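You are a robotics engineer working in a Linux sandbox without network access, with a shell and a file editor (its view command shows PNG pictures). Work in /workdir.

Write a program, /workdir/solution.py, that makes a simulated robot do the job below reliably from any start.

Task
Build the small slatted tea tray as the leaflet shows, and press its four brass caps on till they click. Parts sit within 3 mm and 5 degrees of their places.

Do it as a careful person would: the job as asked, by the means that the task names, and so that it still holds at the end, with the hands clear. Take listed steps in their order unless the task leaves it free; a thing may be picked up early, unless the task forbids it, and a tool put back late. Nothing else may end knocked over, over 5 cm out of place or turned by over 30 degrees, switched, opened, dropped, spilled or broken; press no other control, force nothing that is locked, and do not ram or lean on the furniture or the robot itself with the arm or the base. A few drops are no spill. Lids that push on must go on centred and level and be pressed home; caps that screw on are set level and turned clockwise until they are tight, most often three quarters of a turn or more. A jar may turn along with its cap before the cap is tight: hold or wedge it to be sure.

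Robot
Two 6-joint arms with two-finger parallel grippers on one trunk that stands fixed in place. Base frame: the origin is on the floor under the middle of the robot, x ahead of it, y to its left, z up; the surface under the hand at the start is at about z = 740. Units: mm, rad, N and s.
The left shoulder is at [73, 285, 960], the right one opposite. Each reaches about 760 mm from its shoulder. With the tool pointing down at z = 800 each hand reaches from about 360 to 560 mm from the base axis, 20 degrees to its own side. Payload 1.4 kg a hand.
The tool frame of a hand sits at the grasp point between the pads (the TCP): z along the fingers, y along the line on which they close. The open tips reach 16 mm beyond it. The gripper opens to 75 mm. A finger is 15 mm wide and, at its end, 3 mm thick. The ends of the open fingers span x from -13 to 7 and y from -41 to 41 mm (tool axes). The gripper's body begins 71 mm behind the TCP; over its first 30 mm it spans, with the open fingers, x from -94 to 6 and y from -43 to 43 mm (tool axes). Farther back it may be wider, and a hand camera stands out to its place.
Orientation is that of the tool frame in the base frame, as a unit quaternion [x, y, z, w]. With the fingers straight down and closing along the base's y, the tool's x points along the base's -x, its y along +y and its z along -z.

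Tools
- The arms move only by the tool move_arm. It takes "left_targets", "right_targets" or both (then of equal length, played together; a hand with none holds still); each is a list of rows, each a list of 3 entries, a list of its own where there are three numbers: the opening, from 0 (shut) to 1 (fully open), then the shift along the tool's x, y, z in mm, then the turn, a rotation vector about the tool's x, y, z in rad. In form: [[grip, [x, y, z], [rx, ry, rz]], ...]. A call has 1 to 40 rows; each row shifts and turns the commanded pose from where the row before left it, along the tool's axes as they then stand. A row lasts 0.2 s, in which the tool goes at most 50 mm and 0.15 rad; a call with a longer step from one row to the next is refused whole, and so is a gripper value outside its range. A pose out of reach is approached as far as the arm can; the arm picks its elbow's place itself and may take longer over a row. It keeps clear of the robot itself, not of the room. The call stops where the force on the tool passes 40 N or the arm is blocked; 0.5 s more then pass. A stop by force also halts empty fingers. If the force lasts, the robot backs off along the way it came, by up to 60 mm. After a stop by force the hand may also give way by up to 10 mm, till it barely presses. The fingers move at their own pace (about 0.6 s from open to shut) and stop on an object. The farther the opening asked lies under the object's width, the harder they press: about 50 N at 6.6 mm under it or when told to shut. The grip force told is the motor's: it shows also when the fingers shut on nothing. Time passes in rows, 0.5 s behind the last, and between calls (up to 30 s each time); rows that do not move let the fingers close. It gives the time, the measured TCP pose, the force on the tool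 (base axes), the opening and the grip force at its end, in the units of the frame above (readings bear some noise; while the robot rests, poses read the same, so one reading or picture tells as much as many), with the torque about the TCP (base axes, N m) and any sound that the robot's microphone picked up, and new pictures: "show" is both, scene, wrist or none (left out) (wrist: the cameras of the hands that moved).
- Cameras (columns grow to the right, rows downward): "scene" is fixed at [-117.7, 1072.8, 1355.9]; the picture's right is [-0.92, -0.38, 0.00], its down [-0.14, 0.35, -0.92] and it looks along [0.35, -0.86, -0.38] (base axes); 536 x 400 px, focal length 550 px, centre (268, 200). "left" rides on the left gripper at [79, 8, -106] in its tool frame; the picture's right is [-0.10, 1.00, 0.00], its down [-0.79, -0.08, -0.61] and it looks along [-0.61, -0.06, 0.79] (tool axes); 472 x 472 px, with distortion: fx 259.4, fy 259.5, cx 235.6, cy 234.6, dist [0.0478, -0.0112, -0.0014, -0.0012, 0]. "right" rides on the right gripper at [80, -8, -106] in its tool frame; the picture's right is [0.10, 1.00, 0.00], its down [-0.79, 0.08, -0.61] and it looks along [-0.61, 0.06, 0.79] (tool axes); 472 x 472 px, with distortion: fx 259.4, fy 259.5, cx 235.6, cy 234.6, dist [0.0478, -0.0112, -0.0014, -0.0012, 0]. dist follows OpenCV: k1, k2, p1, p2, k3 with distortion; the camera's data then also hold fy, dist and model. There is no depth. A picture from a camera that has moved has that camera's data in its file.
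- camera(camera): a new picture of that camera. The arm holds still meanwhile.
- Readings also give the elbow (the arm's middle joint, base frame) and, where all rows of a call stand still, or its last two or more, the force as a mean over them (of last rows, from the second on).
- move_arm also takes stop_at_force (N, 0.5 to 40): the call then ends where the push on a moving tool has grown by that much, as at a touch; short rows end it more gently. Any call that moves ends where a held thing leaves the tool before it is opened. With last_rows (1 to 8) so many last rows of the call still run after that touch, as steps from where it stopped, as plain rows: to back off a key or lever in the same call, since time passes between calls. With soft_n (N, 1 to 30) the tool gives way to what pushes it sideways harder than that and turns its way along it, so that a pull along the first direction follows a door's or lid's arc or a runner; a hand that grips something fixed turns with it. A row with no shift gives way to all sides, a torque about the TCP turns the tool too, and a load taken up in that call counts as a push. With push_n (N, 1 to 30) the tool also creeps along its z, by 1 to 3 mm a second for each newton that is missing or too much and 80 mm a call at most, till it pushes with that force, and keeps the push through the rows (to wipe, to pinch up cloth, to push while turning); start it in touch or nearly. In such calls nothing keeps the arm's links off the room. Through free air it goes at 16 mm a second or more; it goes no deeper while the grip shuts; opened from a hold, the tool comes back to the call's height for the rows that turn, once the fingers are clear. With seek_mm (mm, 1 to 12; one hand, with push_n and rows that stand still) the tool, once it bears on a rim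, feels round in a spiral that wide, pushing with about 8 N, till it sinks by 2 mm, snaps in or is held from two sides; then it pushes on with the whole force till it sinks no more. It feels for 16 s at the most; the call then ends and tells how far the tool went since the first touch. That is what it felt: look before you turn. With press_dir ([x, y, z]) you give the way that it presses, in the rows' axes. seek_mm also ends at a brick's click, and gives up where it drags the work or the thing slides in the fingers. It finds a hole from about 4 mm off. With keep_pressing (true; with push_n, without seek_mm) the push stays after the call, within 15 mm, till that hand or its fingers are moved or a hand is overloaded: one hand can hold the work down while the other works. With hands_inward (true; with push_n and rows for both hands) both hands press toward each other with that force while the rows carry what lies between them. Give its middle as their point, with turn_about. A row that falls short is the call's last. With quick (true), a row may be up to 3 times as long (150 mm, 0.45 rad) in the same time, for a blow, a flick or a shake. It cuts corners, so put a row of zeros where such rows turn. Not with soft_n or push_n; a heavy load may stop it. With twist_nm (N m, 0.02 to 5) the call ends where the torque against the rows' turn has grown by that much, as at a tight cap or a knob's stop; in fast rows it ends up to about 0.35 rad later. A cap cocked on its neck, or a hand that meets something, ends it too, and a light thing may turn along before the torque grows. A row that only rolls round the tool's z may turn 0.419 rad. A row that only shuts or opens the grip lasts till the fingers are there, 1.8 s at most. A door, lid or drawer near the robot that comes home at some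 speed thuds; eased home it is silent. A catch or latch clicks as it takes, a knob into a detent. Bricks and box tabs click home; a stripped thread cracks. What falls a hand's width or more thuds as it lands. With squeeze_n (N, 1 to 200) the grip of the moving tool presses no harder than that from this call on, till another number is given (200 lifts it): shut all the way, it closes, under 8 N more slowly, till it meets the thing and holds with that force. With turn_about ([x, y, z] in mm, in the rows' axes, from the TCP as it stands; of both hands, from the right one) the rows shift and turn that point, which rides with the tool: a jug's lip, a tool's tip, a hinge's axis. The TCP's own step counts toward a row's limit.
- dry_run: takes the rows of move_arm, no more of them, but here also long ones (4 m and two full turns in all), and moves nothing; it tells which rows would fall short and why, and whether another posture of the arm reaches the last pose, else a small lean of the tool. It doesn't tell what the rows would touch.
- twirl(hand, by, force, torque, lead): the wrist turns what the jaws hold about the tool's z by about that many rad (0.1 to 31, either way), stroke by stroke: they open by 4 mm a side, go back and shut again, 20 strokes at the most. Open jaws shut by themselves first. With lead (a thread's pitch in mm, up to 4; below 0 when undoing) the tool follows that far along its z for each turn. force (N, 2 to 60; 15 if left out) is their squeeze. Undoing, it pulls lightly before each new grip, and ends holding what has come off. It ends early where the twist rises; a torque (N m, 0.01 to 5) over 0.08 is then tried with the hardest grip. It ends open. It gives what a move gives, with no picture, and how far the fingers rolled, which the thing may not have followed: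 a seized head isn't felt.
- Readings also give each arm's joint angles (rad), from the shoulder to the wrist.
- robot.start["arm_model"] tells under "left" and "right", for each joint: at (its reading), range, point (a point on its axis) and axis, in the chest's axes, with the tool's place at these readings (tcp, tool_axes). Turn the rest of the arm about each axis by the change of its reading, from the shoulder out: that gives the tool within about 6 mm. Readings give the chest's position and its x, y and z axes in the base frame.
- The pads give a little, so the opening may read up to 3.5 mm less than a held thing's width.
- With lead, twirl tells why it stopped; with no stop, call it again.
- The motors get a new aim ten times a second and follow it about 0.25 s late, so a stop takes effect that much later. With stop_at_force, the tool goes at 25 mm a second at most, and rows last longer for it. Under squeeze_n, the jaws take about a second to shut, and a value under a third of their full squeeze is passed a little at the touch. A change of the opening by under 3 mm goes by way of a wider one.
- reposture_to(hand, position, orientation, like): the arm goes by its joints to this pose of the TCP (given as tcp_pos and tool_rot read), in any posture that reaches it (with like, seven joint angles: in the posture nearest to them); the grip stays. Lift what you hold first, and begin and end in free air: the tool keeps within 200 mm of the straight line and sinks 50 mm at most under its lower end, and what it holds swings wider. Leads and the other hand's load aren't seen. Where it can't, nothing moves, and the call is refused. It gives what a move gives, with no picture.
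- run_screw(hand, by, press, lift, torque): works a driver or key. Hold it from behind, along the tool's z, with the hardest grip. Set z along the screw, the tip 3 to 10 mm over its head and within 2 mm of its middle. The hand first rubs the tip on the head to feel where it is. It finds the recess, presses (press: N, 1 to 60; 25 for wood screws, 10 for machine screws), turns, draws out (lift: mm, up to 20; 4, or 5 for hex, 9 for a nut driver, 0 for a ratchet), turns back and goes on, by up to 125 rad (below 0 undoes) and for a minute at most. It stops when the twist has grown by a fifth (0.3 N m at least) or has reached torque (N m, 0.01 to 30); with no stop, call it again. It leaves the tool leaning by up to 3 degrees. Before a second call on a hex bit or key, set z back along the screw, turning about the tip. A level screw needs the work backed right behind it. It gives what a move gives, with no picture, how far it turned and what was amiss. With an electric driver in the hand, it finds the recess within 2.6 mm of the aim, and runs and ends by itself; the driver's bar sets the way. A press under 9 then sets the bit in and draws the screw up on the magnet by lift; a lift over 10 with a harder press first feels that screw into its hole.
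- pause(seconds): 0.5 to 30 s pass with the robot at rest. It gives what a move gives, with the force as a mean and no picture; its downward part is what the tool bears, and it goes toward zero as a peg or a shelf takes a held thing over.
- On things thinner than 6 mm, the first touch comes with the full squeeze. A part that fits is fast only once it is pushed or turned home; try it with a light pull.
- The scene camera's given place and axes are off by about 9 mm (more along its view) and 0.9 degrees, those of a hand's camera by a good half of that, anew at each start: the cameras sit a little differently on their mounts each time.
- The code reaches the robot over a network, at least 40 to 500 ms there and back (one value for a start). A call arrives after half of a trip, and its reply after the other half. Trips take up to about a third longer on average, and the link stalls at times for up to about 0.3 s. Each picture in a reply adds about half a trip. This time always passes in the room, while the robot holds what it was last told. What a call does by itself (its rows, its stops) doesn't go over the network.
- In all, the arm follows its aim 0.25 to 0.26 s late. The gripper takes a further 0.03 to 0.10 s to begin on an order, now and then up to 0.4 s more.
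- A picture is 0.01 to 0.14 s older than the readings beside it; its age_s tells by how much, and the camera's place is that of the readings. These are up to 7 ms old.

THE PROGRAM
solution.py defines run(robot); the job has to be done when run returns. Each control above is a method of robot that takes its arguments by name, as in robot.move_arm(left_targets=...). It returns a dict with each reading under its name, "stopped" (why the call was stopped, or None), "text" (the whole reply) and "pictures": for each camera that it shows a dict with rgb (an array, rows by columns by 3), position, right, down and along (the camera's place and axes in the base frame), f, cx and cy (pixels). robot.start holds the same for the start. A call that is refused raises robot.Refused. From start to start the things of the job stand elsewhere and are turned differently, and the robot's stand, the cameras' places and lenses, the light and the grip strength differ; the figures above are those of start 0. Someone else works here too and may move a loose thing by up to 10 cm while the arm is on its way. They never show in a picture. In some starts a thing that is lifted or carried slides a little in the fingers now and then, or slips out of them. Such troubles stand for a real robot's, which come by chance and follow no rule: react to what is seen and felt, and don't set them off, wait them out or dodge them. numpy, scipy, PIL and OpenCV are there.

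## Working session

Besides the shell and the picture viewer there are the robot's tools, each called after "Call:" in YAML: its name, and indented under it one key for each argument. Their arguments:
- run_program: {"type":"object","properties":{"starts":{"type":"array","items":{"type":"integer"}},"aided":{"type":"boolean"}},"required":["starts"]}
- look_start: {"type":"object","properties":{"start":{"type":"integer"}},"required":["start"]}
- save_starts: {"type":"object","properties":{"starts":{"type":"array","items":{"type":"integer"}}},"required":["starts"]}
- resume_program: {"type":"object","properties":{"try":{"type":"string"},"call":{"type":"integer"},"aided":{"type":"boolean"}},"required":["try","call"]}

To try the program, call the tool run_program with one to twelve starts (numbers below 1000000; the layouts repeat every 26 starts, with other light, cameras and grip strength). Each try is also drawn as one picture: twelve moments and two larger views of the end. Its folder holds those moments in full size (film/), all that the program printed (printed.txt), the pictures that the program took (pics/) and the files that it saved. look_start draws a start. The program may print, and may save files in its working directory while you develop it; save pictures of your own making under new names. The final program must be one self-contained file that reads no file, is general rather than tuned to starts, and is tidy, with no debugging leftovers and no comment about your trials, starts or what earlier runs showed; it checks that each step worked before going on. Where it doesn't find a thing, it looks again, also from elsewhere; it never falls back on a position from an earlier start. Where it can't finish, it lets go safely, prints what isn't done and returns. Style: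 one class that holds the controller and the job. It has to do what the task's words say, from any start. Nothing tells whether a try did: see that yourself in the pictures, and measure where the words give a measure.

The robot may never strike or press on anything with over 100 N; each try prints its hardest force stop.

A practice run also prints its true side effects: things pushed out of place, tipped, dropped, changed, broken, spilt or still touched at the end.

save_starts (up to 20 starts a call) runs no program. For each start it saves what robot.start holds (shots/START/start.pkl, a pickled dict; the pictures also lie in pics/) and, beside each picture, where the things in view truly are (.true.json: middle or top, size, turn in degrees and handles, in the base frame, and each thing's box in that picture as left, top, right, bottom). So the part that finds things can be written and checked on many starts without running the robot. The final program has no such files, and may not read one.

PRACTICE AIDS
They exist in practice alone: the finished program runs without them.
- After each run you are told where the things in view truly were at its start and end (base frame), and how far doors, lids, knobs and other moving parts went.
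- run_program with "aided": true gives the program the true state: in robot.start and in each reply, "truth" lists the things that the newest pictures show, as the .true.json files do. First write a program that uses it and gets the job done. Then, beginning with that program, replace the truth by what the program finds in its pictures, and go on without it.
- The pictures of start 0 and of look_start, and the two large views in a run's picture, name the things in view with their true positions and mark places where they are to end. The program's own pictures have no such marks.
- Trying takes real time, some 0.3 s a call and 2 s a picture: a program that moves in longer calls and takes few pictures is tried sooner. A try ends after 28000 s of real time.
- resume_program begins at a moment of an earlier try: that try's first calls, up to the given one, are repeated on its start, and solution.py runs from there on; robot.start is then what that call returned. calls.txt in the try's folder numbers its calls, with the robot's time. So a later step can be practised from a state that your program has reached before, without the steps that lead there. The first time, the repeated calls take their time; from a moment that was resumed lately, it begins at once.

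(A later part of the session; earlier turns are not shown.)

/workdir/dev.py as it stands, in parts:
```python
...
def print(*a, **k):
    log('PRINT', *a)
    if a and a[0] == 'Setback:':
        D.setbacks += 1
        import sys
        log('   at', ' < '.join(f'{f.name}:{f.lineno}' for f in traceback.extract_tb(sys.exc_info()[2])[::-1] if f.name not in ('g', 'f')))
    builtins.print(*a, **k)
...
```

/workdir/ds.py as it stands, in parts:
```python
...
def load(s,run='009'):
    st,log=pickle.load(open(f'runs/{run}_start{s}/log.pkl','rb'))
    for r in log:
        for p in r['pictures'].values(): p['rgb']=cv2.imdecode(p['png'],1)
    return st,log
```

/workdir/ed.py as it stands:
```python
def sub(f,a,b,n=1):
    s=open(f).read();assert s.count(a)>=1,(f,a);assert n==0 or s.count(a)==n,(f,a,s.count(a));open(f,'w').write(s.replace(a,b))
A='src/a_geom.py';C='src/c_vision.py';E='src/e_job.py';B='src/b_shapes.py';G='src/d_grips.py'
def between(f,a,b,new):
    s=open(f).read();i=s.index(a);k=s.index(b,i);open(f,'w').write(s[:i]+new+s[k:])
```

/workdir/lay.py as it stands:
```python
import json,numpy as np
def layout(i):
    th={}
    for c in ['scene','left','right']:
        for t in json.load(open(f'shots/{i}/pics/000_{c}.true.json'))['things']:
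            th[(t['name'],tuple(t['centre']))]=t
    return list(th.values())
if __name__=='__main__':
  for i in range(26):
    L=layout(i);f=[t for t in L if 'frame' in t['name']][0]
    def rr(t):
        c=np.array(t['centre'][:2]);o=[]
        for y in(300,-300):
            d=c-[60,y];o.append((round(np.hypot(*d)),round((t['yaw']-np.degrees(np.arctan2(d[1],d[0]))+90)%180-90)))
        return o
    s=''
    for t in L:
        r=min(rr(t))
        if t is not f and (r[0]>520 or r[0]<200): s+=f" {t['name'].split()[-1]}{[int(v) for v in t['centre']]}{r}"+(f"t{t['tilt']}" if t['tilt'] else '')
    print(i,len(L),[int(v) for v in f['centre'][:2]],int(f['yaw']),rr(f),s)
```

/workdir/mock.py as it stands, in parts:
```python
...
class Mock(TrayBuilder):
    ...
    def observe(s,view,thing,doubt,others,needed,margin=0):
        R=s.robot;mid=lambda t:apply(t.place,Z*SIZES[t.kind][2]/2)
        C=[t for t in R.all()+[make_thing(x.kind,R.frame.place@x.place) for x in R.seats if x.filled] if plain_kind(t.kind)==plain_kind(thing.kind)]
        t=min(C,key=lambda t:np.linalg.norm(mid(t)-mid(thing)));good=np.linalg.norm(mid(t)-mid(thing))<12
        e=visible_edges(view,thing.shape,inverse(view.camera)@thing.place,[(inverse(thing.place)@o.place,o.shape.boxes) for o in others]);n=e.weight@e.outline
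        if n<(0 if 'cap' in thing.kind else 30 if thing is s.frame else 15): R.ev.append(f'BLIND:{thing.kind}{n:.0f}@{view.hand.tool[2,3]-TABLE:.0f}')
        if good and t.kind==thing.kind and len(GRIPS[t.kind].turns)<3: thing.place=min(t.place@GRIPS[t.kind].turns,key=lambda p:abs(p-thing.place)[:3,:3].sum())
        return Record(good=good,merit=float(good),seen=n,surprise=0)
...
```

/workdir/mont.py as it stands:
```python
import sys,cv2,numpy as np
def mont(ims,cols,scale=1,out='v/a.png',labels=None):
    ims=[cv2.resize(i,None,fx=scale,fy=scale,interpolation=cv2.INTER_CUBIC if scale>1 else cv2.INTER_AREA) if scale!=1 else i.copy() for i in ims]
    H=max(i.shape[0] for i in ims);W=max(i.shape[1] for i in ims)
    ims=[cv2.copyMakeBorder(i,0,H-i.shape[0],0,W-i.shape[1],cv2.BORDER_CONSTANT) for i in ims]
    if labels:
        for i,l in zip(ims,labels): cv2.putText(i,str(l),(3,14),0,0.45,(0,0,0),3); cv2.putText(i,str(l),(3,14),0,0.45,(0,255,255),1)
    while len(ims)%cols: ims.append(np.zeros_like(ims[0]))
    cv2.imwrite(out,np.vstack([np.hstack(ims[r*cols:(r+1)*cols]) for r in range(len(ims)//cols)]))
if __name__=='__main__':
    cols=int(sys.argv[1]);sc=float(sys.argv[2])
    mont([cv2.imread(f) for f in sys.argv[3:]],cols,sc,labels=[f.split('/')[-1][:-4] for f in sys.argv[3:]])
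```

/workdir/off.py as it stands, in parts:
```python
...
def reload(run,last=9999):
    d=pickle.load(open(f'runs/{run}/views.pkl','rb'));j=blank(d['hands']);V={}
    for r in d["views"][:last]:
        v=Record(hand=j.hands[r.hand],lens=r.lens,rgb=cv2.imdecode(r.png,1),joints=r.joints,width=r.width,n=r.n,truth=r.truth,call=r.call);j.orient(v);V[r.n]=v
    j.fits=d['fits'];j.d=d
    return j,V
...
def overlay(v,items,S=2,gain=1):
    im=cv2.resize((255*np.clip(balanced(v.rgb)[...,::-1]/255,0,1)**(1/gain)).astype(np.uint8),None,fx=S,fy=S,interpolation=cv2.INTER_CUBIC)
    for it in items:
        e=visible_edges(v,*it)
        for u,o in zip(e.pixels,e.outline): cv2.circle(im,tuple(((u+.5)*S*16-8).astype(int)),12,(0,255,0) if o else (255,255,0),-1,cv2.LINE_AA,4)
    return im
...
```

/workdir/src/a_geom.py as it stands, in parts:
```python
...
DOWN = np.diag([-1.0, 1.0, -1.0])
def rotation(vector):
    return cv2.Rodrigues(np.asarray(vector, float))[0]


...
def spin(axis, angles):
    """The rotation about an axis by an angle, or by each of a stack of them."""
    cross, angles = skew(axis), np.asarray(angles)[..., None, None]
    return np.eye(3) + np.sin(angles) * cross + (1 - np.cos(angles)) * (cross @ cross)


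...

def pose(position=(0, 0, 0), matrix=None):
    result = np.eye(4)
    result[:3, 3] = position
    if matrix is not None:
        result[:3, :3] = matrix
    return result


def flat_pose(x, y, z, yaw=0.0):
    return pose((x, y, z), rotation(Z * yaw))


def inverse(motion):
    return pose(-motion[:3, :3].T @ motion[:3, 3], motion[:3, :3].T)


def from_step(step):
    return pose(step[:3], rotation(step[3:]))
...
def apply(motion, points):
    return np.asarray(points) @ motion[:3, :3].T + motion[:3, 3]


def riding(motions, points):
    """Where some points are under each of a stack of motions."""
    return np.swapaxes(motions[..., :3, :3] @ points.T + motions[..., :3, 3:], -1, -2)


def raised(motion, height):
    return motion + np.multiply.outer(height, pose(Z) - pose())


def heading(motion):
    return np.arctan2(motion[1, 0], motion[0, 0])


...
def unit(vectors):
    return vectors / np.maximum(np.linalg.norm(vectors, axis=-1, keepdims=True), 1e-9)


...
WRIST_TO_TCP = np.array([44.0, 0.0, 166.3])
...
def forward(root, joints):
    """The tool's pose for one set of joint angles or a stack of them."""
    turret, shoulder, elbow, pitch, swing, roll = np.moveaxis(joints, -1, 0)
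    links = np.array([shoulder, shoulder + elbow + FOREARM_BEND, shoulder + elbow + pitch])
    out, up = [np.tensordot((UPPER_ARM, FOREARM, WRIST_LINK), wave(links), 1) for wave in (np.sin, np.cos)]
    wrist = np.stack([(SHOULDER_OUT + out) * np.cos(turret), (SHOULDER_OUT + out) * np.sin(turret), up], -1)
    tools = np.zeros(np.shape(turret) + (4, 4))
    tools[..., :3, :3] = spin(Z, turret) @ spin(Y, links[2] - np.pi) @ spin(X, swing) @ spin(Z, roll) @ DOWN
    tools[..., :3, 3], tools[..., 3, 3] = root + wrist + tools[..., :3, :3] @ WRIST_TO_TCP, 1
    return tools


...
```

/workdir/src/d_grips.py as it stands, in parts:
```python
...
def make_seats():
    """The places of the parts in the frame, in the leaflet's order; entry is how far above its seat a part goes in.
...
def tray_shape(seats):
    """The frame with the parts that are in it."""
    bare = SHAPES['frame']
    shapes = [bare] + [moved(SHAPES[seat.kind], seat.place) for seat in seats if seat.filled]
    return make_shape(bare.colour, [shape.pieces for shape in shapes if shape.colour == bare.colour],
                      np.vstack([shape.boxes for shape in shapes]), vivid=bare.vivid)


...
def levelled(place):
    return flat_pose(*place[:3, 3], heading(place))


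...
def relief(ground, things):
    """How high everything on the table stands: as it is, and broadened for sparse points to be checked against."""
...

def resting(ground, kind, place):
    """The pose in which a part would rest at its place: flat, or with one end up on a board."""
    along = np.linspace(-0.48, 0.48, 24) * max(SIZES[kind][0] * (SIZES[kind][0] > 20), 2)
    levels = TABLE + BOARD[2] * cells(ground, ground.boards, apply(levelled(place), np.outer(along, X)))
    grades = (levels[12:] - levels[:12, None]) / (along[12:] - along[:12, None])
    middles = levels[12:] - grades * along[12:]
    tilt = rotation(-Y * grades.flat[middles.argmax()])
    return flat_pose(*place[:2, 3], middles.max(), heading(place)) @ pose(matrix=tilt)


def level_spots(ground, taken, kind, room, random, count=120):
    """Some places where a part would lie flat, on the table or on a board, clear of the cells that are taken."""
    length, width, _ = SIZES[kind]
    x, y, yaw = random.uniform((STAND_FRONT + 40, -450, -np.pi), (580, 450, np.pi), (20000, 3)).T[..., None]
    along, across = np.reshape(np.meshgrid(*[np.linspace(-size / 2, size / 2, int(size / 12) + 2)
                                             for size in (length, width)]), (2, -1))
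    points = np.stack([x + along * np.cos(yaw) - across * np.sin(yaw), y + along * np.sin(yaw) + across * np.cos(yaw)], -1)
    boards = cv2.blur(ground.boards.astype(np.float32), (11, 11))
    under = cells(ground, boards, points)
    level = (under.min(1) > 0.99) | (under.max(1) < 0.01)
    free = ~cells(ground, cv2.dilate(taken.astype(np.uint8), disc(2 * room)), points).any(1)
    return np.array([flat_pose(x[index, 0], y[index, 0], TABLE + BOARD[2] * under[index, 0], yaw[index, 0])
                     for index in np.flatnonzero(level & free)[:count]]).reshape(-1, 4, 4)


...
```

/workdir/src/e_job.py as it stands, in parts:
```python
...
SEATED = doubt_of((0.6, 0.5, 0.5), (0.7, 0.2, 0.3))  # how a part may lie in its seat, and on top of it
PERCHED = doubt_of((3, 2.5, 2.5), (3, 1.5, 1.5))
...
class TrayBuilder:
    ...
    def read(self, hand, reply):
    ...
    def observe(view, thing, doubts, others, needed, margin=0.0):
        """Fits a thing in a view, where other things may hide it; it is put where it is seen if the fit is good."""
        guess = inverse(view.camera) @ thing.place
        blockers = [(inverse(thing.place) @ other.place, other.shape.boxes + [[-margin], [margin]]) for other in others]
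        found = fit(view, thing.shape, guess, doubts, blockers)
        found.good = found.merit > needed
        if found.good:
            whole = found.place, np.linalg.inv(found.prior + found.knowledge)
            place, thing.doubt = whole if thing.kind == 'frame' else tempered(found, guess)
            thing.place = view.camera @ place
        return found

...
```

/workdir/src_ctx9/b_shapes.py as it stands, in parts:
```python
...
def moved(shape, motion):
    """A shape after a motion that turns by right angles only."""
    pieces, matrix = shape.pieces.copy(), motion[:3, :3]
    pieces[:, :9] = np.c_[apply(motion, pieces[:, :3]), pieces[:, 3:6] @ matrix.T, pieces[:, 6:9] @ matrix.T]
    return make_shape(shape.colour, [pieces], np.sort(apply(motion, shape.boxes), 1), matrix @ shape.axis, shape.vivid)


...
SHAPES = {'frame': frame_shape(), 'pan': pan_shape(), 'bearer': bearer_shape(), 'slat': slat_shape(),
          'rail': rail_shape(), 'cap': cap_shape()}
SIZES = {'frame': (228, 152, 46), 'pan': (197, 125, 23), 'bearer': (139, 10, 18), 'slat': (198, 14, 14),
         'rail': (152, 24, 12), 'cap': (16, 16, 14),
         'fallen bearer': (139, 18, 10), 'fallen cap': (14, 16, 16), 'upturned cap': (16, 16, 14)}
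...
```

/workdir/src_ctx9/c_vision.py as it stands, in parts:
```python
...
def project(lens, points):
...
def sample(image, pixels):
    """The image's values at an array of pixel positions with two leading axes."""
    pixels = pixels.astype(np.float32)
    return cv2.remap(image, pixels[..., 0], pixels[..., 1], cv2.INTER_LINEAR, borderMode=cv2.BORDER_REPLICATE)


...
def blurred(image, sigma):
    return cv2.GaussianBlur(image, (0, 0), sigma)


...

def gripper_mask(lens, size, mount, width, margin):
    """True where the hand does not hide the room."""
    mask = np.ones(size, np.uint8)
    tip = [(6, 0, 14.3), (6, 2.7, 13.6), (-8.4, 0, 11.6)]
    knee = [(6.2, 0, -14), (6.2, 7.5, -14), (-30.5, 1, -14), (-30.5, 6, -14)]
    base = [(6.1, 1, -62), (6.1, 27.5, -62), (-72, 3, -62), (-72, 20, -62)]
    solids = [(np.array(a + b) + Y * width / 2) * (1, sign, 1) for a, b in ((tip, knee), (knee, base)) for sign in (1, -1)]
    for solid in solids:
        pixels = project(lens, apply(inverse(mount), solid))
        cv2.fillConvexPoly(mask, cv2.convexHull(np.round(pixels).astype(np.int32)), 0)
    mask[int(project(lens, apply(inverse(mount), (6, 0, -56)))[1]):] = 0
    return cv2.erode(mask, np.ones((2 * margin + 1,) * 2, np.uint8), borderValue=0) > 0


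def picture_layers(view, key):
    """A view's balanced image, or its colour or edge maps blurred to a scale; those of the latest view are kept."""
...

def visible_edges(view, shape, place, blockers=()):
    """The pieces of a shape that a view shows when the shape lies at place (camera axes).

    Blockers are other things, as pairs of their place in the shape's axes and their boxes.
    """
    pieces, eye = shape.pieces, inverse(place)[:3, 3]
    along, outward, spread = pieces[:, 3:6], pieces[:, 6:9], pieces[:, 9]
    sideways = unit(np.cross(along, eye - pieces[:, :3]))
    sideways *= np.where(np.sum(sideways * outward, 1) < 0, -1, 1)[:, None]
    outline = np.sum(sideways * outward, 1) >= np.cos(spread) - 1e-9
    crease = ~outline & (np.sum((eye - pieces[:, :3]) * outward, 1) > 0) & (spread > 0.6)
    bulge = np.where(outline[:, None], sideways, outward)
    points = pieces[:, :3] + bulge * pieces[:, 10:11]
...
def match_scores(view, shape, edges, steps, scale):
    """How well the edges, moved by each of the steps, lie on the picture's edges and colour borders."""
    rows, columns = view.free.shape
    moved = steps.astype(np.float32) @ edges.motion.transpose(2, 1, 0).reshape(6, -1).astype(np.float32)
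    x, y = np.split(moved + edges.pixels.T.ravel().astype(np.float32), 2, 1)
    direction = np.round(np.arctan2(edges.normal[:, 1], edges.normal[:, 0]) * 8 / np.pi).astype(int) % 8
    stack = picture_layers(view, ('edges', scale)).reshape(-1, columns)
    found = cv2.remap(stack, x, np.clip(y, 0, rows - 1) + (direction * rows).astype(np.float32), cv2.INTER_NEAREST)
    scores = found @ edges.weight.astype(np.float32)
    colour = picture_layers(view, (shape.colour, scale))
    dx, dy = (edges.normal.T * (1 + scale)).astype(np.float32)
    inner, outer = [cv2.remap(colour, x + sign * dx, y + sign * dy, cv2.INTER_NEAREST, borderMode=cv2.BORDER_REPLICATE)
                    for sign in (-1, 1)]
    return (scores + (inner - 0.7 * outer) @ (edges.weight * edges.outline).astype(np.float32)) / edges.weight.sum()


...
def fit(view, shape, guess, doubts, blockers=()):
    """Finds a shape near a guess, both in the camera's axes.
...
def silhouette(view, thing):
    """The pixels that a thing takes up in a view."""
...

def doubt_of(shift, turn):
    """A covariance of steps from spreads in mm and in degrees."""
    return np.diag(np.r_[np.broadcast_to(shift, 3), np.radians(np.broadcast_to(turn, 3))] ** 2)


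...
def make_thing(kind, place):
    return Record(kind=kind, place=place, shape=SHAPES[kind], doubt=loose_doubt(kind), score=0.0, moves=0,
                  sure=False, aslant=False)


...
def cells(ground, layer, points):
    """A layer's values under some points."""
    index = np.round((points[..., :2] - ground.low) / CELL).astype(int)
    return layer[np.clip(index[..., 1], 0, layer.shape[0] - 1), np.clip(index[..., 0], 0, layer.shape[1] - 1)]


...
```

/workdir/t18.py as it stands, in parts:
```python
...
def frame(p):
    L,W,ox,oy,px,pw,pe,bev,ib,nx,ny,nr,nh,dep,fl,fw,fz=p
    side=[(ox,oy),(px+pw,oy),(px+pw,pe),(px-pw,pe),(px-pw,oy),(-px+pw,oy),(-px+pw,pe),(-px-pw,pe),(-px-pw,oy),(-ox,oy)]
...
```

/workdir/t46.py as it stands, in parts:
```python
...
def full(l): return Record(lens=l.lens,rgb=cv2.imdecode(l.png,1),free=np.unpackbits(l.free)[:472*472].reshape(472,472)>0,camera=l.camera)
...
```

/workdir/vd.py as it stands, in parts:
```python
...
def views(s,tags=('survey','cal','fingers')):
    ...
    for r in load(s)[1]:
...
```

```bash
cd /workdir && cat > st1.py <<'EOF'
def resting_on(heights, kind, places):
    """The poses in which a part would rest at a stack of level places: flat, or with one end up on something."""
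    along = np.linspace(-0.48, 0.48, 24) * max(SIZES[kind][0] * (SIZES[kind][0] > 20), 2)
    lines = [np.c_[along, np.full(24, side * SIZES[kind][1]), np.zeros(24)] for side in (-0.4, 0, 0.4)]
    levels = np.max([cells(heights, heights.fine, riding(places, line)) for line in lines], 0)
    grades = (levels[:, None, 12:] - levels[:, :12, None]) / (along[12:] - along[:12, None])
    middles = (levels[:, None, 12:] - grades * along[12:]).reshape(len(places), -1)
    grades = np.take_along_axis(grades.reshape(middles.shape), middles.argmax(1)[:, None], 1)[:, 0]
    places = raised(places, middles.max(1) - places[:, 2, 3])
    places[:, :3, :3] = places[:, :3, :3] @ spin(Y, -np.arctan(grades))
    return places

def stack(positions, matrices):
    out = np.zeros((len(positions), 4, 4)); out[:, :3, 3] = positions; out[:, :3, :3] = matrices; out[:, 3, 3] = 1
    return out

def news(view, known):
    maps = np.array(picture_layers(view, ('edges', 0)))
    clutter = maps.max(0)
    for shape, place in known:
        edges = visible_edges(view, shape, inverse(view.camera) @ place, [(inverse(place) @ p, s.boxes) for s, p in known if s is not shape])
        turns = np.round(np.arctan2(edges.normal[:, 1], edges.normal[:, 0]) * 8 / np.pi).astype(int)
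        for pixel, normal, turn in zip(edges.pixels, edges.normal, turns):
            ends = [tuple(np.round(pixel + sign * 4 * normal[::-1] * (1, -1)).astype(int)) for sign in (1, -1)]
            for near in range(-2, 3):
                cv2.line(maps[(turn + near) % 8], *ends, 0, 4)
    return maps, clutter

def scores_of(view, maps, inside, shape, places):
    rim = shape.pieces[shape.pieces[:, 8] > 0.3]
    rim = rim[::len(rim) // 40 + 1]
    points = np.r_[rim[:, :3], rim[:, :3] + rim[:, 3:6], rim[:, :3] - 4 * unit(rim[:, 6:9] * (1, 1, 0))].astype(np.float32)
    pixels = project(view.lens, riding((inverse(view.camera) @ places).astype(np.float32), points)).astype(np.float32)
    edge, ahead, inner = np.split(pixels, 3, 1)
    rows = view.free.shape[0]
    turn = np.round(np.arctan2(*(ahead - edge).transpose(2, 0, 1)[::-1]) * 8 / np.pi + 4) % 8
    edge[..., 1] = np.clip(edge[..., 1], 0, rows - 1) + turn * rows
    return (sample(maps.reshape(8 * rows, -1), edge) + sample(inside, inner)).mean(1)

def hunt(views, known, heights, kind, centre, random, wc=0.5, wi=1.0, verbose=False):
    shape = SHAPES[kind]
    layers = []
    for view in views:
        maps, clutter = news(view, known)
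        layers.append((maps * view.free, (wc * (picture_layers(view, (shape.colour, 0)) - 1) - wi * clutter + 0.25) * view.free))
    N = 30000
    x, y, yaw = random.uniform((-170, -130, -np.pi), (170, 130, np.pi), (N, 3)).T
    crowd = resting_on(heights, kind, centre @ stack(np.c_[x, y, 0 * x], spin(Z, yaw)))
    for scale, spread in ((3, 0), (3, 1.5), (1.6, 1), (1.6, 0.6), (0.8, 0.4), (0.8, 0.2)):
        if spread:
            steps = random.normal(size=(8000, 6)) * (8, 2, 2, 0.05, 3 / SIZES[kind][0], 3 / SIZES[kind][0]) * spread
            crowd = np.r_[crowd, crowd[random.integers(len(crowd), size=8000)] @ stack(steps[:, :3], spin(X, steps[:, 3]) @ spin(Y, steps[:, 4]) @ spin(Z, steps[:, 5]))]
        scores = np.mean([scores_of(view, np.array([blurred(m.astype(np.float32), scale) for m in maps]) * (1 + scale / 3), blurred(inside.astype(np.float32), scale / 2), shape, crowd) for view, (maps, inside) in zip(views, layers)], 0)
        order = np.argsort(-scores)[:200]
        crowd = crowd[order]
        if verbose: print(scale, scores[order[[0, 10, 100]]], crowd[0][:3, 3], np.degrees(heading(crowd[0])).round(1))
    return crowd[0], scores.max(), layers
EOF
cat > t52.py <<'EOF'
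exec(open('off.py').read());exec(open('st1.py').read())
j,V=reload('034_start14')
state,at=pickle.load(open(sorted(glob.glob('runs/034_start14/ck4*.pkl'))[0],'rb')) if 0 else (None,None)
g=pickle.load(open(glob.glob('runs/034_start14/ground42*.pkl')[0],'rb'))
for first,nf in ((210,8),(233,8),(256,8),(278,8),(300,8),(186,8),(170,7)):
    ns=sorted({f.n for f in j.fits if f.who=='seat_views'});ns=[n for n in ns if n<=first+3][-4:]
    F=[f for f in j.fits if f.who=='seat_views' and f.n in ns];frame=make_thing('frame',F[0].before)
    seats=make_seats()
    for s,fl in zip(seats,F[0].filled): s.filled=fl
    frame.shape=tray_shape(seats);views=[]
    for f in F:
        v=V[f.n];v.camera=frame.place@inverse(f.place)@v.camera;views.append(v)
    known=[(SHAPES['frame'],frame.place)]+[(moved(SHAPES[s.kind],s.place),frame.place) for s in seats if s.filled]
    H=relief(g,[frame]);t0=time.time()
    p,sc,L=hunt(views,known,H,'slat',frame.place,np.random.default_rng(0),verbose=first==210)
    print(ns,sum(F[0].filled),apply(p,Z*7),np.degrees(heading(p)).round(1),round(sc,3),round(time.time()-t0,1))
    if first==210: mont([overlay(v,[(SHAPES['slat'],inverse(v.camera)@p)],1)[:350] for v in views]+[cv2.cvtColor((l[0].max(0)*255).astype(np.uint8),cv2.COLOR_GRAY2BGR)[:350] for l in L],4)
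EOF
ls runs/034_start14/ground*; python3 t52.py
```

```text
runs/034_start14/ground253.pkl
runs/034_start14/ground383.pkl
runs/034_start14/ground421.pkl
runs/034_start14/ground446.pkl
runs/034_start14/ground50.pkl
runs/034_start14/ground519.pkl
runs/034_start14/ground599.pkl
runs/034_start14/ground694.pkl
runs/034_start14/ground736.pkl
runs/034_start14/ground777.pkl
3 [0.3  0.17 0.08] [468.59  43.08 783.63] -174.7
3 [0.32 0.28 0.2 ] [463.31  44.85 784.82] 4.1
1.6 [0.37 0.32 0.27] [459.37  42.15 784.42] 4.6
1.6 [0.38 0.37 0.34] [459.76  41.97 783.82] 4.6
0.8 [0.39 0.37 0.36] [461.54  42.88 783.3 ] 4.2
0.8 [0.39 0.39 0.38] [461.71  42.79 783.56] 4.2
[210, 211, 212, 213] 8 [461.74  42.59 790.56] 4.2 0.392 1.9
[233, 234, 235, 236] 8 [461.3   42.46 791.96] -175.8 0.326 1.6
[256, 257, 258, 259] 8 [461.54  43.61 791.62] 4.8 0.404 1.5
[278, 279, 280, 281] 8 [464.77  41.95 790.37] -175.6 0.384 1.9
[300, 301, 302, 303] 8 [461.14  42.68 791.05] 4.4 0.308 2.1
[164, 165, 166, 167] 7 [438.01 -16.02 781.6 ] -7.3 0.686 2.1
[164, 165, 166, 167] 7 [438.17 -17.62 782.41] 172.2 0.713 2.3
```

```bash
cd /workdir && cat > t53.py <<'EOF'
exec(open('off.py').read());exec(open('st1.py').read())
for run in sys.argv[1:]:
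    j,V=reload(run)
    g=pickle.load(open(sorted(glob.glob(f'runs/{run}/ground*.pkl'))[0],'rb'))
    groups=[]
    for f in j.fits:
        if f.who=='seat_views':
            if groups and f.n==groups[-1][-1].n+1 and len(groups[-1])<4: groups[-1].append(f)
            else: groups.append([f])
    for F in groups:
        if len(F)<4 or sum(F[0].filled)>10: continue
        frame=make_thing('frame',F[0].before);seats=make_seats();views=[]
        for s,fl in zip(seats,F[0].filled): s.filled=fl
        for f in F:
            v=V[f.n];v.camera=frame.place@inverse(f.place)@v.camera;views.append(v)
        seat=[s for s in seats if not s.filled][0];out=[]
        for fill in (False,True):
            seat.filled=fill;frame.shape=tray_shape(seats)
            known=[(SHAPES['frame'],frame.place)]+[(moved(SHAPES[s.kind],s.place),frame.place) for s in seats if s.filled]
            p,sc,L=hunt(views,known,relief(g,[frame]),seat.kind,frame.place,np.random.default_rng(0))
            d=inverse(frame.place@seat.place)@p
            out.append(f'{sc:.2f} {d[:3,3].round(1)} {(np.degrees(heading(d))+90)%180-90:.1f}')
        print(run,F[0].n,seat.kind,' | '.join(out),flush=True)
EOF
python3 t53.py 034_start7 034_start17 > a.txt & python3 t53.py 034_start9 034_start14 > b.txt; wait; cat a.txt b.txt
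```

```text
034_start7 45 pan 0.14 [-0.8  3.2 10.4] 0.5 | 0.07 [ 6.  44.2 12.2] -0.7
034_start7 59 bearer 0.05 [115.5 195.7 -19.5] 59.3 | 0.05 [115.5 195.7 -19.5] 59.3
034_start7 73 bearer 0.01 [-130.4 -216.2   56.1] 85.8 | 0.01 [-130.4 -216.2   56.1] 85.8
034_start7 83 slat 0.76 [-5.1 -0.   0.6] 0.4 | 0.20 [190.4 111.9  -9.4] -4.2
034_start7 93 slat 0.80 [ 0.9 -0.4  0.9] 0.0 | 0.05 [  3.2 116.4 -10. ] -87.8
034_start7 103 slat 0.70 [ 2.8 -0.7  0.8] -0.2 | 0.01 [148.1 142.6 -33.8] -85.6
034_start7 113 slat 0.80 [-0.  -1.5  0.3] 0.5 | 0.03 [-37.8 125.8 -35.8] 47.9
034_start7 123 slat 0.65 [1.2 2.  0.2] 0.2 | 0.10 [-15.5 178.7 -20.2] 72.6
034_start7 136 slat 0.72 [-0.1 -2.5  1. ] 0.2 | 0.16 [ 16.7 146.4 -16.3] -80.8
034_start7 146 rail 0.41 [ 0.4  0.1 -0.3] -0.1 | 0.11 [193.9 115.6 -49.2] -11.4
034_start7 156 rail 0.34 [ 2.1  1.1 -1.4] -0.7 | 0.06 [-138.6 -262.8   94.7] 34.1
034_start17 76 pan 0.30 [ 0.5 -0.8  1.4] 1.3 | 0.12 [ 6.1 38.8  9.1] -2.0
034_start17 90 bearer 0.07 [146.8 -20.9 -15. ] 14.2 | 0.07 [127.4 -32.2  -6.2] 18.4
034_start17 113 bearer 0.08 [  90.6 -224.7    6.1] -68.9 | 0.08 [  89.9 -222.     5.1] -61.3
034_start17 123 slat 0.79 [-0.2 -0.2  0.8] -0.2 | 0.17 [217.4 -27.2 -20.2] -15.6
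034_start17 133 slat 0.78 [ 7.  -1.3  0.8] 0.1 | 0.21 [186.   63.5 -30.3] -15.9
034_start17 143 slat 0.71 [-0.3 -0.7  0.1] 0.4 | 0.17 [-211.9    4.2   -4.9] -14.6
034_start17 153 slat 0.70 [7.8 0.6 0.7] 0.2 | 0.15 [-161.5   27.5   10.6] -32.4
034_start17 163 slat 0.67 [-0.8 -0.6 -0.1] 0.0 | 0.19 [159.7 109.  -41.9] -11.9
034_start17 173 slat 0.63 [-1.4 -2.4 -0.7] 0.0 | 0.17 [-5.4 43.1  1.3] -1.3
034_start17 184 rail 0.37 [ 0.2  0.5 -0.8] -0.2 | 0.16 [ 60.3 128.5 -11.3] 89.3
034_start17 194 rail 0.36 [ 0.6 -0.6 -0.4] -0.6 | 0.14 [ 60.2 -84.8 -11.1] 89.5
034_start17 198 rail 0.44 [ 1.4 -0.9  0.2] -0.1 | 0.17 [ 59.5 -77.8 -10.3] 89.0
034_start9 45 pan 0.24 [ 4.  -0.2 -0.3] -0.0 | 0.09 [-114.   119.3   26. ] 72.1
034_start9 59 bearer 0.02 [ -80.8 -152.6  -10.6] 73.8 | 0.03 [ -79.4 -168.5   -5.9] 72.3
034_start9 73 bearer 0.03 [ -68.5 -280.8  -15. ] -85.3 | 0.03 [ -68.5 -280.8  -15. ] -85.3
034_start9 104 slat 0.63 [ 7.5 -0.7  0.4] 1.2 | 0.19 [171.3  56.1  -5.1] 17.3
034_start9 114 slat 0.75 [ 1.8 -0.4  0.8] 0.1 | 0.20 [229.2 -22.8 -15.3] 2.9
034_start9 124 slat 0.61 [-3.8 -1.6  0.4] -0.1 | 0.24 [227.6 -37.4 -10.5] -13.8
034_start9 155 slat 0.74 [ 9.2 -1.6 -0.5] 0.4 | 0.12 [200.  -16.9   2.7] -18.0
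034_start9 165 slat 0.68 [ 1.  -0.6  0.1] -0.3 | 0.14 [184.9 -67.6 -11. ] -30.0
034_start9 175 slat 0.58 [-0.4 -3.7  0.4] 0.1 | 0.03 [ 9.5 62.3  4.4] -1.2
034_start9 185 rail 0.40 [-1.1  0.1  0.1] 0.6 | 0.13 [-53.6 295.8 -11.9] -69.8
034_start9 195 rail 0.37 [ 1.1 -0.9 -1.1] 0.2 | 0.06 [-26.1  47.1 -48.9] -1.2
034_start14 62 pan 0.20 [-0.3 -5.7  3.1] 2.4 | 0.12 [-35.3 -11.9  22.5] 4.3
034_start14 78 bearer 0.07 [-31.8 238.7 -18.6] -52.2 | 0.07 [-31.8 238.7 -18.6] -52.2
034_start14 93 bearer 0.07 [-15.3 132.7  -3.2] -51.3 | 0.06 [157.3 110.6 -28. ] 7.0
034_start14 103 slat 0.70 [1.3 1.4 0.2] -0.2 | 0.22 [ 66.  -89.3 -34.1] 6.5
034_start14 134 slat 0.77 [-0.7 -1.5  0.2] -0.0 | 0.18 [  32.9 -175.8  -12.5] 39.0
034_start14 144 slat 0.72 [-1.2  0.9  0.6] -0.3 | 0.21 [  18.2 -112.   -33.8] 5.2
034_start14 154 slat 0.81 [ 0.4 -0.6  0.5] -0.0 | 0.23 [   7.2 -149.9   -5.4] -22.7
034_start14 164 slat 0.69 [-0.1 -0.3 -0.1] 0.0 | 0.20 [   3.4 -114.6   -8.7] -17.3
034_start14 210 slat 0.39 [14.6 41.2 14. ] 11.3 | 0.39 [13.7 41.1 14.1] 11.2
034_start14 233 slat 0.33 [14.2 39.5 14. ] 11.4 | 0.30 [16.3 39.1 14. ] 11.7
034_start14 256 slat 0.40 [13.7 41.1 14.3] 11.7 | 0.40 [13.5 41.1 14.4] 11.9
034_start14 278 slat 0.38 [18.1 39.3 13.7] 11.2 | 0.37 [14.9 40.3 13.6] 11.3
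034_start14 300 slat 0.31 [13.6 40.6 13.8] 11.6 | 0.31 [14.  40.6 13.8] 11.7
034_start14 315 slat 0.62 [ 0.7 -2.7 -0.3] -0.0 | 0.36 [14.  40.5 13.9] 11.5
```

```bash
cd /workdir && cp -r src src_ctx10 && python3 - <<'EOF'
from ed import *
sub(A,'''def pose(position=(0, 0, 0), matrix=None):
    result = np.eye(4)
    result[:3, 3] = position
    if matrix is not None:
        result[:3, :3] = matrix
    return result


def flat_pose(x, y, z, yaw=0.0):
    return pose((x, y, z), rotation(Z * yaw))
''','''def pose(position=(0, 0, 0), matrix=None):
    result = np.eye(4)
    result[:3, 3] = position
    if matrix is not None:
        result[:3, :3] = matrix
    return result


def poses(positions, matrices):
    result = np.zeros(matrices.shape[:-2] + (4, 4))
    result[..., :3, :3], result[..., :3, 3], result[..., 3, 3] = matrices, positions, 1
    return result


def flat_pose(x, y, z, yaw=0.0):
    return pose((x, y, z), rotation(Z * yaw))
''')
sub(A,'''    tools = np.zeros(np.shape(turret) + (4, 4))
    tools[..., :3, :3] = spin(Z, turret) @ spin(Y, links[2] - np.pi) @ spin(X, swing) @ spin(Z, roll) @ DOWN
    tools[..., :3, 3], tools[..., 3, 3] = root + wrist + tools[..., :3, :3] @ WRIST_TO_TCP, 1
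    return tools
''','''    attitude = spin(Z, turret) @ spin(Y, links[2] - np.pi) @ spin(X, swing) @ spin(Z, roll) @ DOWN
    return poses(root + wrist + attitude @ WRIST_TO_TCP, attitude)
''')
sub(C,'''def doubt_of(shift, turn):''','''def novelties(view, known, shape):
    """What a view shows that known things do not account for: edges by direction, and where a shape's top may be."""
    layers = np.array(picture_layers(view, ('edges', 0)))
    top = picture_layers(view, (shape.colour, 0)) * np.float32(1)
    for thing in known:
        if thing.shape.colour == shape.colour != 'red':
            top *= ~silhouette(view, thing)
    top = top - 0.7 - layers.max(0) * shape.bar
    for thing in known:
        edges = visible_edges(view, thing.shape, inverse(view.camera) @ thing.place, blockers_of(thing, known))
        ends = edges.pixels[:, None] + edges.normal[:, None, ::-1] * [(4, -4), (-4, 4)]
        for direction, layer in enumerate(layers):
            alike = (direction_of(edges.normal) - direction + 2) % 8 < 5
            cv2.polylines(layer, list(np.round(ends[alike]).astype(np.int32)), False, 0, 4)
    return Record(view=view, layers=np.r_[layers, top[None]] * view.free)


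def novelty_scores(news, shape, places, scale):
    """How well a shape at each of a stack of places would account for what is new in several views."""
    rim = shape.pieces[shape.pieces[:, 8] > 0.3]
    rim = rim[::len(rim) // 40 + 1]
    points = np.float32(np.r_[rim[:, :3], rim[:, :3] + rim[:, 3:6], rim[:, :3] - 4 * unit(rim[:, 6:9] * (1, 1, 0))])
    scores = 0
    for new in news:
        *edges, top = [blurred(layer, scale) for layer in new.layers]
        pixels = project(new.view.lens, riding(np.float32(inverse(new.view.camera) @ places), points))
        on, ahead, inner = np.split(pixels, 3, 1)
        on[..., 1] = np.clip(on[..., 1], 0, len(top) - 1) + (direction_of(ahead - on) + 4) % 8 * len(top)
        scores += (sample(np.vstack(edges), on) * (1 + scale / 3) + sample(top, inner)).mean(1) / len(news)
    return scores


def doubt_of(shift, turn):''')
sub(C,'''def gripper_mask(''','''def direction_of(vectors):
    return np.round(np.arctan2(vectors[..., 1], vectors[..., 0]) * 8 / np.pi).astype(int) % 8


def gripper_mask(''')
sub(C,'''    direction = np.round(np.arctan2(edges.normal[:, 1], edges.normal[:, 0]) * 8 / np.pi).astype(int) % 8
    stack = picture_layers(view, ('edges', scale)).reshape(-1, columns)
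    found = cv2.remap(stack, x, np.clip(y, 0, rows - 1) + (direction * rows).astype(np.float32), cv2.INTER_NEAREST)
''','''    stack = picture_layers(view, ('edges', scale)).reshape(-1, columns)
    found = cv2.remap(stack, x, np.clip(y, 0, rows - 1) + np.float32(direction_of(edges.normal) * rows), cv2.INTER_NEAREST)
''')
sub(C,'''def visible_edges(view, shape, place, blockers=()):
    """The pieces of a shape that a view shows when the shape lies at place (camera axes).

    Blockers are other things, as pairs of their place in the shape's axes and their boxes.
    """''','''def blockers_of(thing, others, margin=0.0):
    """Other things that may hide a thing, as pairs of their place in its axes and their boxes."""
    return [(inverse(thing.place) @ other.place, other.shape.boxes + [[-margin], [margin]])
            for other in others if other is not thing]


def visible_edges(view, shape, place, blockers=()):
    """The pieces of a shape that a view shows when the shape lies at place (camera axes)."""''')
sub(E,'''        blockers = [(inverse(thing.place) @ other.place, other.shape.boxes + [[-margin], [margin]]) for other in others]
        found = fit(view, thing.shape, guess, doubts, blockers)
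''','''        found = fit(view, thing.shape, guess, doubts, blockers_of(thing, others, margin))
''')
between(G,'def resting(ground, kind, place):','def level_spots(','''def resting(heights, kind, places):
    """The poses in which a part would rest on a relief at a stack of level places: flat, or with one end up."""
    length, width, _ = SIZES[kind]
    along = np.linspace(-0.48, 0.48, 24) * max(length * (length > 20), 2)
    levels = np.max([cells(heights, heights.fine, riding(places, np.outer(along, X) + Y * across))
                     for across in (-width / 4, width / 4)], 0)
    grades = (levels[:, None, 12:] - levels[:, :12, None]) / (along[12:] - along[:12, None])
    middles = (levels[:, None, 12:] - grades * along[12:]).reshape(len(places), -1)
    grades = grades.reshape(middles.shape)[np.arange(len(places)), middles.argmax(1)]
    return raised(places, middles.max(1) - places[:, 2, 3]) @ poses(0, spin(Y, -np.arctan(grades)))


def seek(news, heights, kind, frame, random):
    """Where on or against the frame a part would best account for what is new in some views."""
    x, y, yaw = random.uniform((-160, -120, -np.pi), (160, 120, np.pi), (30000, 3)).T
    crowd = resting(heights, kind, levelled(frame) @ poses(np.c_[x, y, 0 * x], spin(Z, yaw)))
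    turn = min(3 / SIZES[kind][0], 0.03)
    for scale, spread in ((3, 1.5), (3, 1), (1.6, 0.6), (1.6, 0.4), (0.8, 0.2), (0.8, 0)):
        crowd = crowd[np.argsort(-novelty_scores(news, SHAPES[kind], crowd, scale))[:200]]
        x, y, z, roll, pitch, yaw = (random.normal(size=(8000, 6)) * (SIZES[kind][0] / 25, 2, 2, 0.05, turn, turn) * spread).T
        steps = poses(np.c_[x, y, z], spin(X, roll) @ spin(Y, pitch) @ spin(Z, yaw))
        crowd = np.r_[crowd, crowd[random.integers(200, size=8000)] @ steps]
    return crowd[0]


''')
EOF
cat > t53.py <<'EOF'
exec(open('off.py').read())
def groups_of(j):
    groups=[]
    for f in j.fits:
        if f.who=='seat_views':
            if groups and f.n==groups[-1][-1].n+1 and len(groups[-1])<4: groups[-1].append(f)
            else: groups.append([f])
    return groups
if __name__=='__main__':
  for run in sys.argv[2:]:
    j,V=reload(run)
    g=pickle.load(open(sorted(glob.glob(f'runs/{run}/ground*.pkl'))[0],'rb'))
    for F in groups_of(j):
        if len(F)<4 or sum(F[0].filled)>10: continue
        frame=make_thing('frame',F[0].before);seats=make_seats();views=[]
        for s,fl in zip(seats,F[0].filled): s.filled=fl
        seat=[s for s in seats if not s.filled][0];out=[]
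        if seat.kind[0] not in sys.argv[1]: continue
        for f in F:
            v=V[f.n];v.camera=frame.place@inverse(f.place)@v.camera;views.append(v)
        for fill in (False,True):
            seat.filled=fill;frame.shape=tray_shape(seats);t0=time.time()
            known=[make_thing('frame',frame.place)]+[make_thing(s.kind,frame.place@s.place) for s in seats if s.filled]
            news=[novelties(v,known,SHAPES[seat.kind]) for v in views]
            p=seek(news,relief(g,[frame]),seat.kind,frame.place,np.random.default_rng(0))
            for o,dd in ((make_thing(seat.kind,p),PERCHED),(make_thing(seat.kind,frame.place@seat.place),SEATED))[:2-fill]:
                o.doubt=dd;s0=novelty_scores(news,o.shape,o.place[None],0.8)[0]
                m=np.mean([j.observe(v,o,[o.doubt+doubt_of(.4,.1)],known,.6).merit for v in views])
                d=inverse(frame.place@seat.place)@o.place
                out.append(f'{s0:.2f}>{novelty_scores(news,o.shape,o.place[None],0.8)[0]:.2f} m{m:.2f} {d[:3,3].round().astype(int)} {(np.degrees(heading(d))+90)%180-90:.0f}')
        print(run[4:],F[0].n,seat.kind,' | '.join(out),round(time.time()-t0,1),flush=True)
EOF
python3 t53.py pbsr 034_start7 034_start17 > a.txt & python3 t53.py pbsr 034_start9 034_start14 > b.txt; wait; cat a.txt b.txt | sort -k3,3 -s
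```

```text
start7 59 bearer 0.66>0.86 m0.95 [0 0 1] 0 | 0.85>0.86 m0.96 [0 0 0] 0 | 0.18>0.18 m0.13 [106 189 -15] 71 2.4
start7 73 bearer 0.65>0.87 m0.96 [0 0 1] -0 | 0.84>0.87 m0.96 [-1  0  1] -0 | 0.22>0.22 m0.24 [142  69  -9] 40 3.2
start17 90 bearer 0.72>0.92 m0.95 [0 0 1] -0 | 0.88>0.92 m0.95 [-1  0  1] -0 | 0.17>0.17 m0.47 [141 -18  -4] 15 3.0
start17 113 bearer 0.77>0.55 m0.71 [-6 -1  0] 0 | 0.84>0.84 m0.93 [0 0 0] -0 | 0.16>0.16 m0.28 [  91 -206   18] -58 2.3
start9 59 bearer 0.72>0.89 m0.91 [0 1 1] -0 | 0.89>0.89 m0.94 [0 0 1] -0 | 0.24>0.24 m0.37 [-153  165  -15] -27 4.1
start9 73 bearer 0.75>0.81 m0.93 [0 0 1] 0 | 0.84>0.84 m0.93 [0 0 1] 0 | 0.26>0.26 m0.39 [-157   74  -33] 9 3.9
start14 78 bearer 0.79>0.84 m0.90 [0 1 1] 0 | 0.80>0.85 m0.90 [0 0 1] -0 | 0.17>0.16 m0.29 [-109  144   -2] -30 2.4
start14 93 bearer 0.76>0.83 m0.93 [0 0 0] 0 | 0.82>0.82 m0.95 [0 0 1] -0 | 0.17>0.15 m0.34 [-125  -16  -18] 55 2.5
start7 45 pan 0.43>0.60 m0.89 [-1  0 -1] 1 | 0.61>0.61 m0.86 [-1  0  0] 0 | -0.01>-0.01 m0.17 [209 130  14] 14 3.2
start17 76 pan 0.52>0.47 m0.46 [ 1 -1 -8] 1 | 0.52>0.58 m0.70 [ 1 -2 -1] 0 | 0.04>0.04 m0.24 [ 191 -133   14] -31 1.7
start9 45 pan 0.34>0.27 m0.72 [ 5  9 -8] 1 | 0.44>0.42 m0.77 [ 1  1 -1] 0 | 0.04>-0.10 m0.44 [191  -1  19] 6 3.0
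start14 62 pan 0.47>0.59 m0.82 [ 0 -1  0] 1 | 0.61>0.57 m0.76 [ 0 -1  0] 0 | 0.07>0.07 m0.30 [-217 -119    5] 6 1.9
start7 146 rail 0.41>0.33 m0.84 [1 0 0] 0 | 0.40>0.38 m0.82 [1 0 0] 0 | 0.11>-0.27 m0.76 [-12  89   9] -90 2.8
start7 156 rail 0.35>0.25 m0.82 [1 0 0] -0 | 0.23>0.25 m0.84 [1 0 0] 0 | 0.17>-0.18 m0.84 [ -4 -87  -1] 90 2.8
start17 184 rail 0.25>0.29 m0.84 [ 1  0 -1] 0 | 0.27>0.29 m0.85 [0 0 0] 0 | 0.18>-0.18 m0.79 [ -7  95 -13] -90 2.4
start17 194 rail 0.33>0.31 m0.73 [ 0 -1  0] -0 | 0.25>0.31 m0.73 [ 0 -1  0] -0 | 0.17>-0.11 m0.74 [ 58 -77  -1] 90 2.7
start17 198 rail 0.43>0.40 m0.81 [ 0 -1  0] -0 | 0.35>0.42 m0.81 [ 0 -1  0] -0 | 0.17>0.12 m0.87 [ 61 -83  -8] 90 2.7
start9 185 rail 0.38>0.38 m0.86 [0 0 0] -0 | 0.36>0.37 m0.86 [0 0 0] -0 | 0.14>-0.13 m0.71 [-5 96 -6] -90 2.0
start9 195 rail 0.36>0.29 m0.81 [ 2 -1 -2] -0 | 0.22>0.29 m0.81 [ 2 -1 -2] -0 | 0.14>-0.23 m0.79 [ 49 -81  -9] -90 2.2
start7 83 slat 0.80>0.72 m0.87 [-14   1   1] 0 | 0.75>0.78 m0.94 [0 0 0] -0 | 0.05>0.03 m0.33 [-161  122  -34] -68 2.7
start7 93 slat 0.85>0.81 m0.94 [2 0 1] 0 | 0.80>0.82 m0.98 [ 2 -1  0] 0 | 0.18>-0.06 m0.84 [-9  7  9] 0 2.1
start7 103 slat 0.73>0.63 m0.96 [1 2 2] -0 | 0.70>0.71 m0.98 [1 0 0] -0 | 0.14>0.04 m0.97 [-1 86  1] 0 2.9
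start7 113 slat 0.82>0.72 m0.97 [-1  0  1] 0 | 0.78>0.81 m0.97 [0 0 1] 0 | 0.14>0.05 m0.97 [ 0 20  0] -0 3.1
start7 123 slat 0.66>0.59 m0.97 [-1  1  1] 0 | 0.61>0.63 m0.98 [1 0 0] 0 | 0.15>0.05 m0.93 [-14 -21   0] 0 2.5
start7 136 slat 0.73>0.16 m0.67 [ 0 -5  9] -1 | 0.64>0.66 m0.97 [0 0 0] 0 | 0.19>0.08 m0.96 [-1 22  1] 0 3.3
start17 123 slat 0.81>0.81 m0.96 [0 1 0] 0 | 0.79>0.82 m0.97 [0 1 0] 0 | 0.07>0.07 m0.12 [-125   82  -38] 87 2.0
start17 133 slat 0.81>0.86 m0.99 [ 0 -1  0] -0 | 0.80>0.82 m0.99 [ 0 -1  0] -0 | 0.23>0.15 m0.99 [ 0 -1  0] -0 2.5
start17 143 slat 0.72>0.51 m0.89 [0 2 2] 1 | 0.69>0.71 m0.97 [1 0 0] 0 | 0.10>-0.03 m0.89 [-2 90 11] 0 2.5
start17 153 slat 0.74>0.69 m0.86 [-2  1  1] 1 | 0.73>0.73 m0.94 [1 0 1] 0 | 0.12>-0.14 m0.89 [-2 24 12] 0 2.5
start17 163 slat 0.70>0.66 m0.90 [-1  1  0] 0 | 0.66>0.66 m0.89 [0 1 0] 0 | 0.13>0.11 m0.19 [152 109 -29] -11 2.7
start17 173 slat 0.62>0.22 m0.74 [ 2 -1  6] 0 | 0.58>0.60 m0.96 [1 0 0] -0 | 0.24>0.12 m0.97 [ 1 21  0] -0 2.2
start9 104 slat 0.67>-0.48 m0.69 [ 6  3 15] -0 | 0.65>0.66 m0.92 [1 0 1] 0 | 0.21>0.14 m0.64 [170  52   0] 18 3.0
start9 114 slat 0.78>0.69 m0.83 [-1 -1  1] 0 | 0.68>0.74 m0.95 [ 1 -2  0] -0 | 0.13>0.07 m0.70 [194 -30 -15] 3 2.8
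start9 124 slat 0.64>0.59 m0.96 [-1  1  1] -0 | 0.60>0.62 m0.95 [-1  0  0] 0 | 0.22>0.07 m0.40 [214 -50 -10] -28 3.2
start9 155 slat 0.75>0.71 m0.96 [0 0 0] 0 | 0.73>0.75 m0.96 [2 0 0] 0 | 0.25>0.08 m0.98 [-1 21  1] 0 2.3
start9 165 slat 0.70>0.61 m0.91 [-1  1  1] 0 | 0.67>0.68 m0.91 [1 0 0] -0 | 0.18>-0.03 m0.86 [13 57  7] -2 3.1
start9 175 slat 0.59>0.00 m0.86 [-1 -3  6] 0 | 0.56>0.57 m0.95 [0 0 1] 0 | 0.15>-0.03 m0.67 [ 1 39  4] -4 2.8
start14 103 slat 0.75>0.75 m0.88 [1 0 0] 0 | 0.69>0.75 m0.90 [1 0 0] 0 | 0.04>0.00 m0.53 [  8 -63   4] -23 3.1
start14 134 slat 0.77>0.78 m0.97 [-1 -2  1] 0 | 0.74>0.80 m0.92 [-1 -1  0] 0 | 0.11>0.06 m0.57 [  12 -149    1] 51 2.5
start14 144 slat 0.77>0.69 m0.95 [ 1 -1  1] 0 | 0.75>0.72 m0.96 [0 0 1] -0 | 0.09>0.01 m0.53 [-16 -96  -2] -19 2.7
start14 154 slat 0.84>0.81 m0.94 [ 0 -1  1] 1 | 0.85>0.84 m0.92 [0 0 0] 0 | 0.22>0.09 m0.46 [  11 -149   -2] -25 3.0
start14 164 slat 0.71>0.67 m0.95 [-1 -1  0] -0 | 0.70>0.70 m0.96 [ 0 -1  0] -0 | 0.25>0.12 m0.93 [ 0 63  0] -0 2.3
start14 210 slat 0.39>0.39 m0.86 [14 41 14] 11 | -0.64>-0.66 m0.65 [ 0 -1  0] 0 | 0.39>0.39 m0.86 [14 41 14] 11 2.6
start14 233 slat 0.36>0.32 m0.85 [14 40 14] 11 | -0.38>-0.40 m0.83 [-1 -6  1] 0 | 0.34>0.30 m0.85 [14 40 15] 11 2.8
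start14 256 slat 0.42>0.41 m0.86 [14 41 14] 11 | -0.45>-0.45 m0.61 [0 0 0] 0 | 0.42>0.41 m0.86 [14 41 14] 11 2.3
start14 278 slat 0.41>0.34 m0.74 [ 3 38 14] 11 | -0.58>-0.46 m0.67 [-1 -6  1] 0 | 0.40>0.33 m0.74 [ 3 38 14] 11 2.2
start14 300 slat 0.32>0.31 m0.85 [14 41 14] 12 | -0.53>-0.40 m0.63 [1 5 2] 0 | 0.32>0.32 m0.85 [14 41 14] 12 2.0
start14 315 slat 0.63>0.61 m0.93 [ 1 -1  1] -0 | 0.62>0.62 m0.96 [ 1 -1  1] -0 | 0.39>0.38 m0.80 [14 41 14] 12 2.6
```

```bash
cd /workdir && cat > t54.py <<'EOF'
sys_argv=None
exec(open('t53.py').read().split("if __name__")[0])
ims=[]
for run,n0 in (('034_start17',184),('034_start9',195)):
    j,V=reload(run)
    F=[F for F in groups_of(j) if F[0].n==n0][0]
    frame=make_thing('frame',F[0].before);seats=make_seats();views=[]
    for s,fl in zip(seats,F[0].filled): s.filled=fl
    seat=[s for s in seats if not s.filled][0]
    for f in F:
        v=V[f.n];v.camera=frame.place@inverse(f.place)@v.camera;views.append(v)
    known=[make_thing('frame',frame.place)]+[make_thing(s.kind,frame.place@s.place) for s in seats if s.filled]
    news=[novelties(v,known,SHAPES[seat.kind]) for v in views]
    G=lambda a:cv2.cvtColor((np.clip(a,0,1)*255).astype(np.uint8),cv2.COLOR_GRAY2BGR)[:330]
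    ims+=[overlay(v,[(SHAPES['rail'],inverse(v.camera)@frame.place@seat.place)],1)[:330] for v in views]+[G(n.layers[:8].max(0)) for n in news]+[G(n.layers[8]+0.7) for n in news]
mont(ims,4,0.8)
EOF
python3 t54.py
```

```text
(no output)
```

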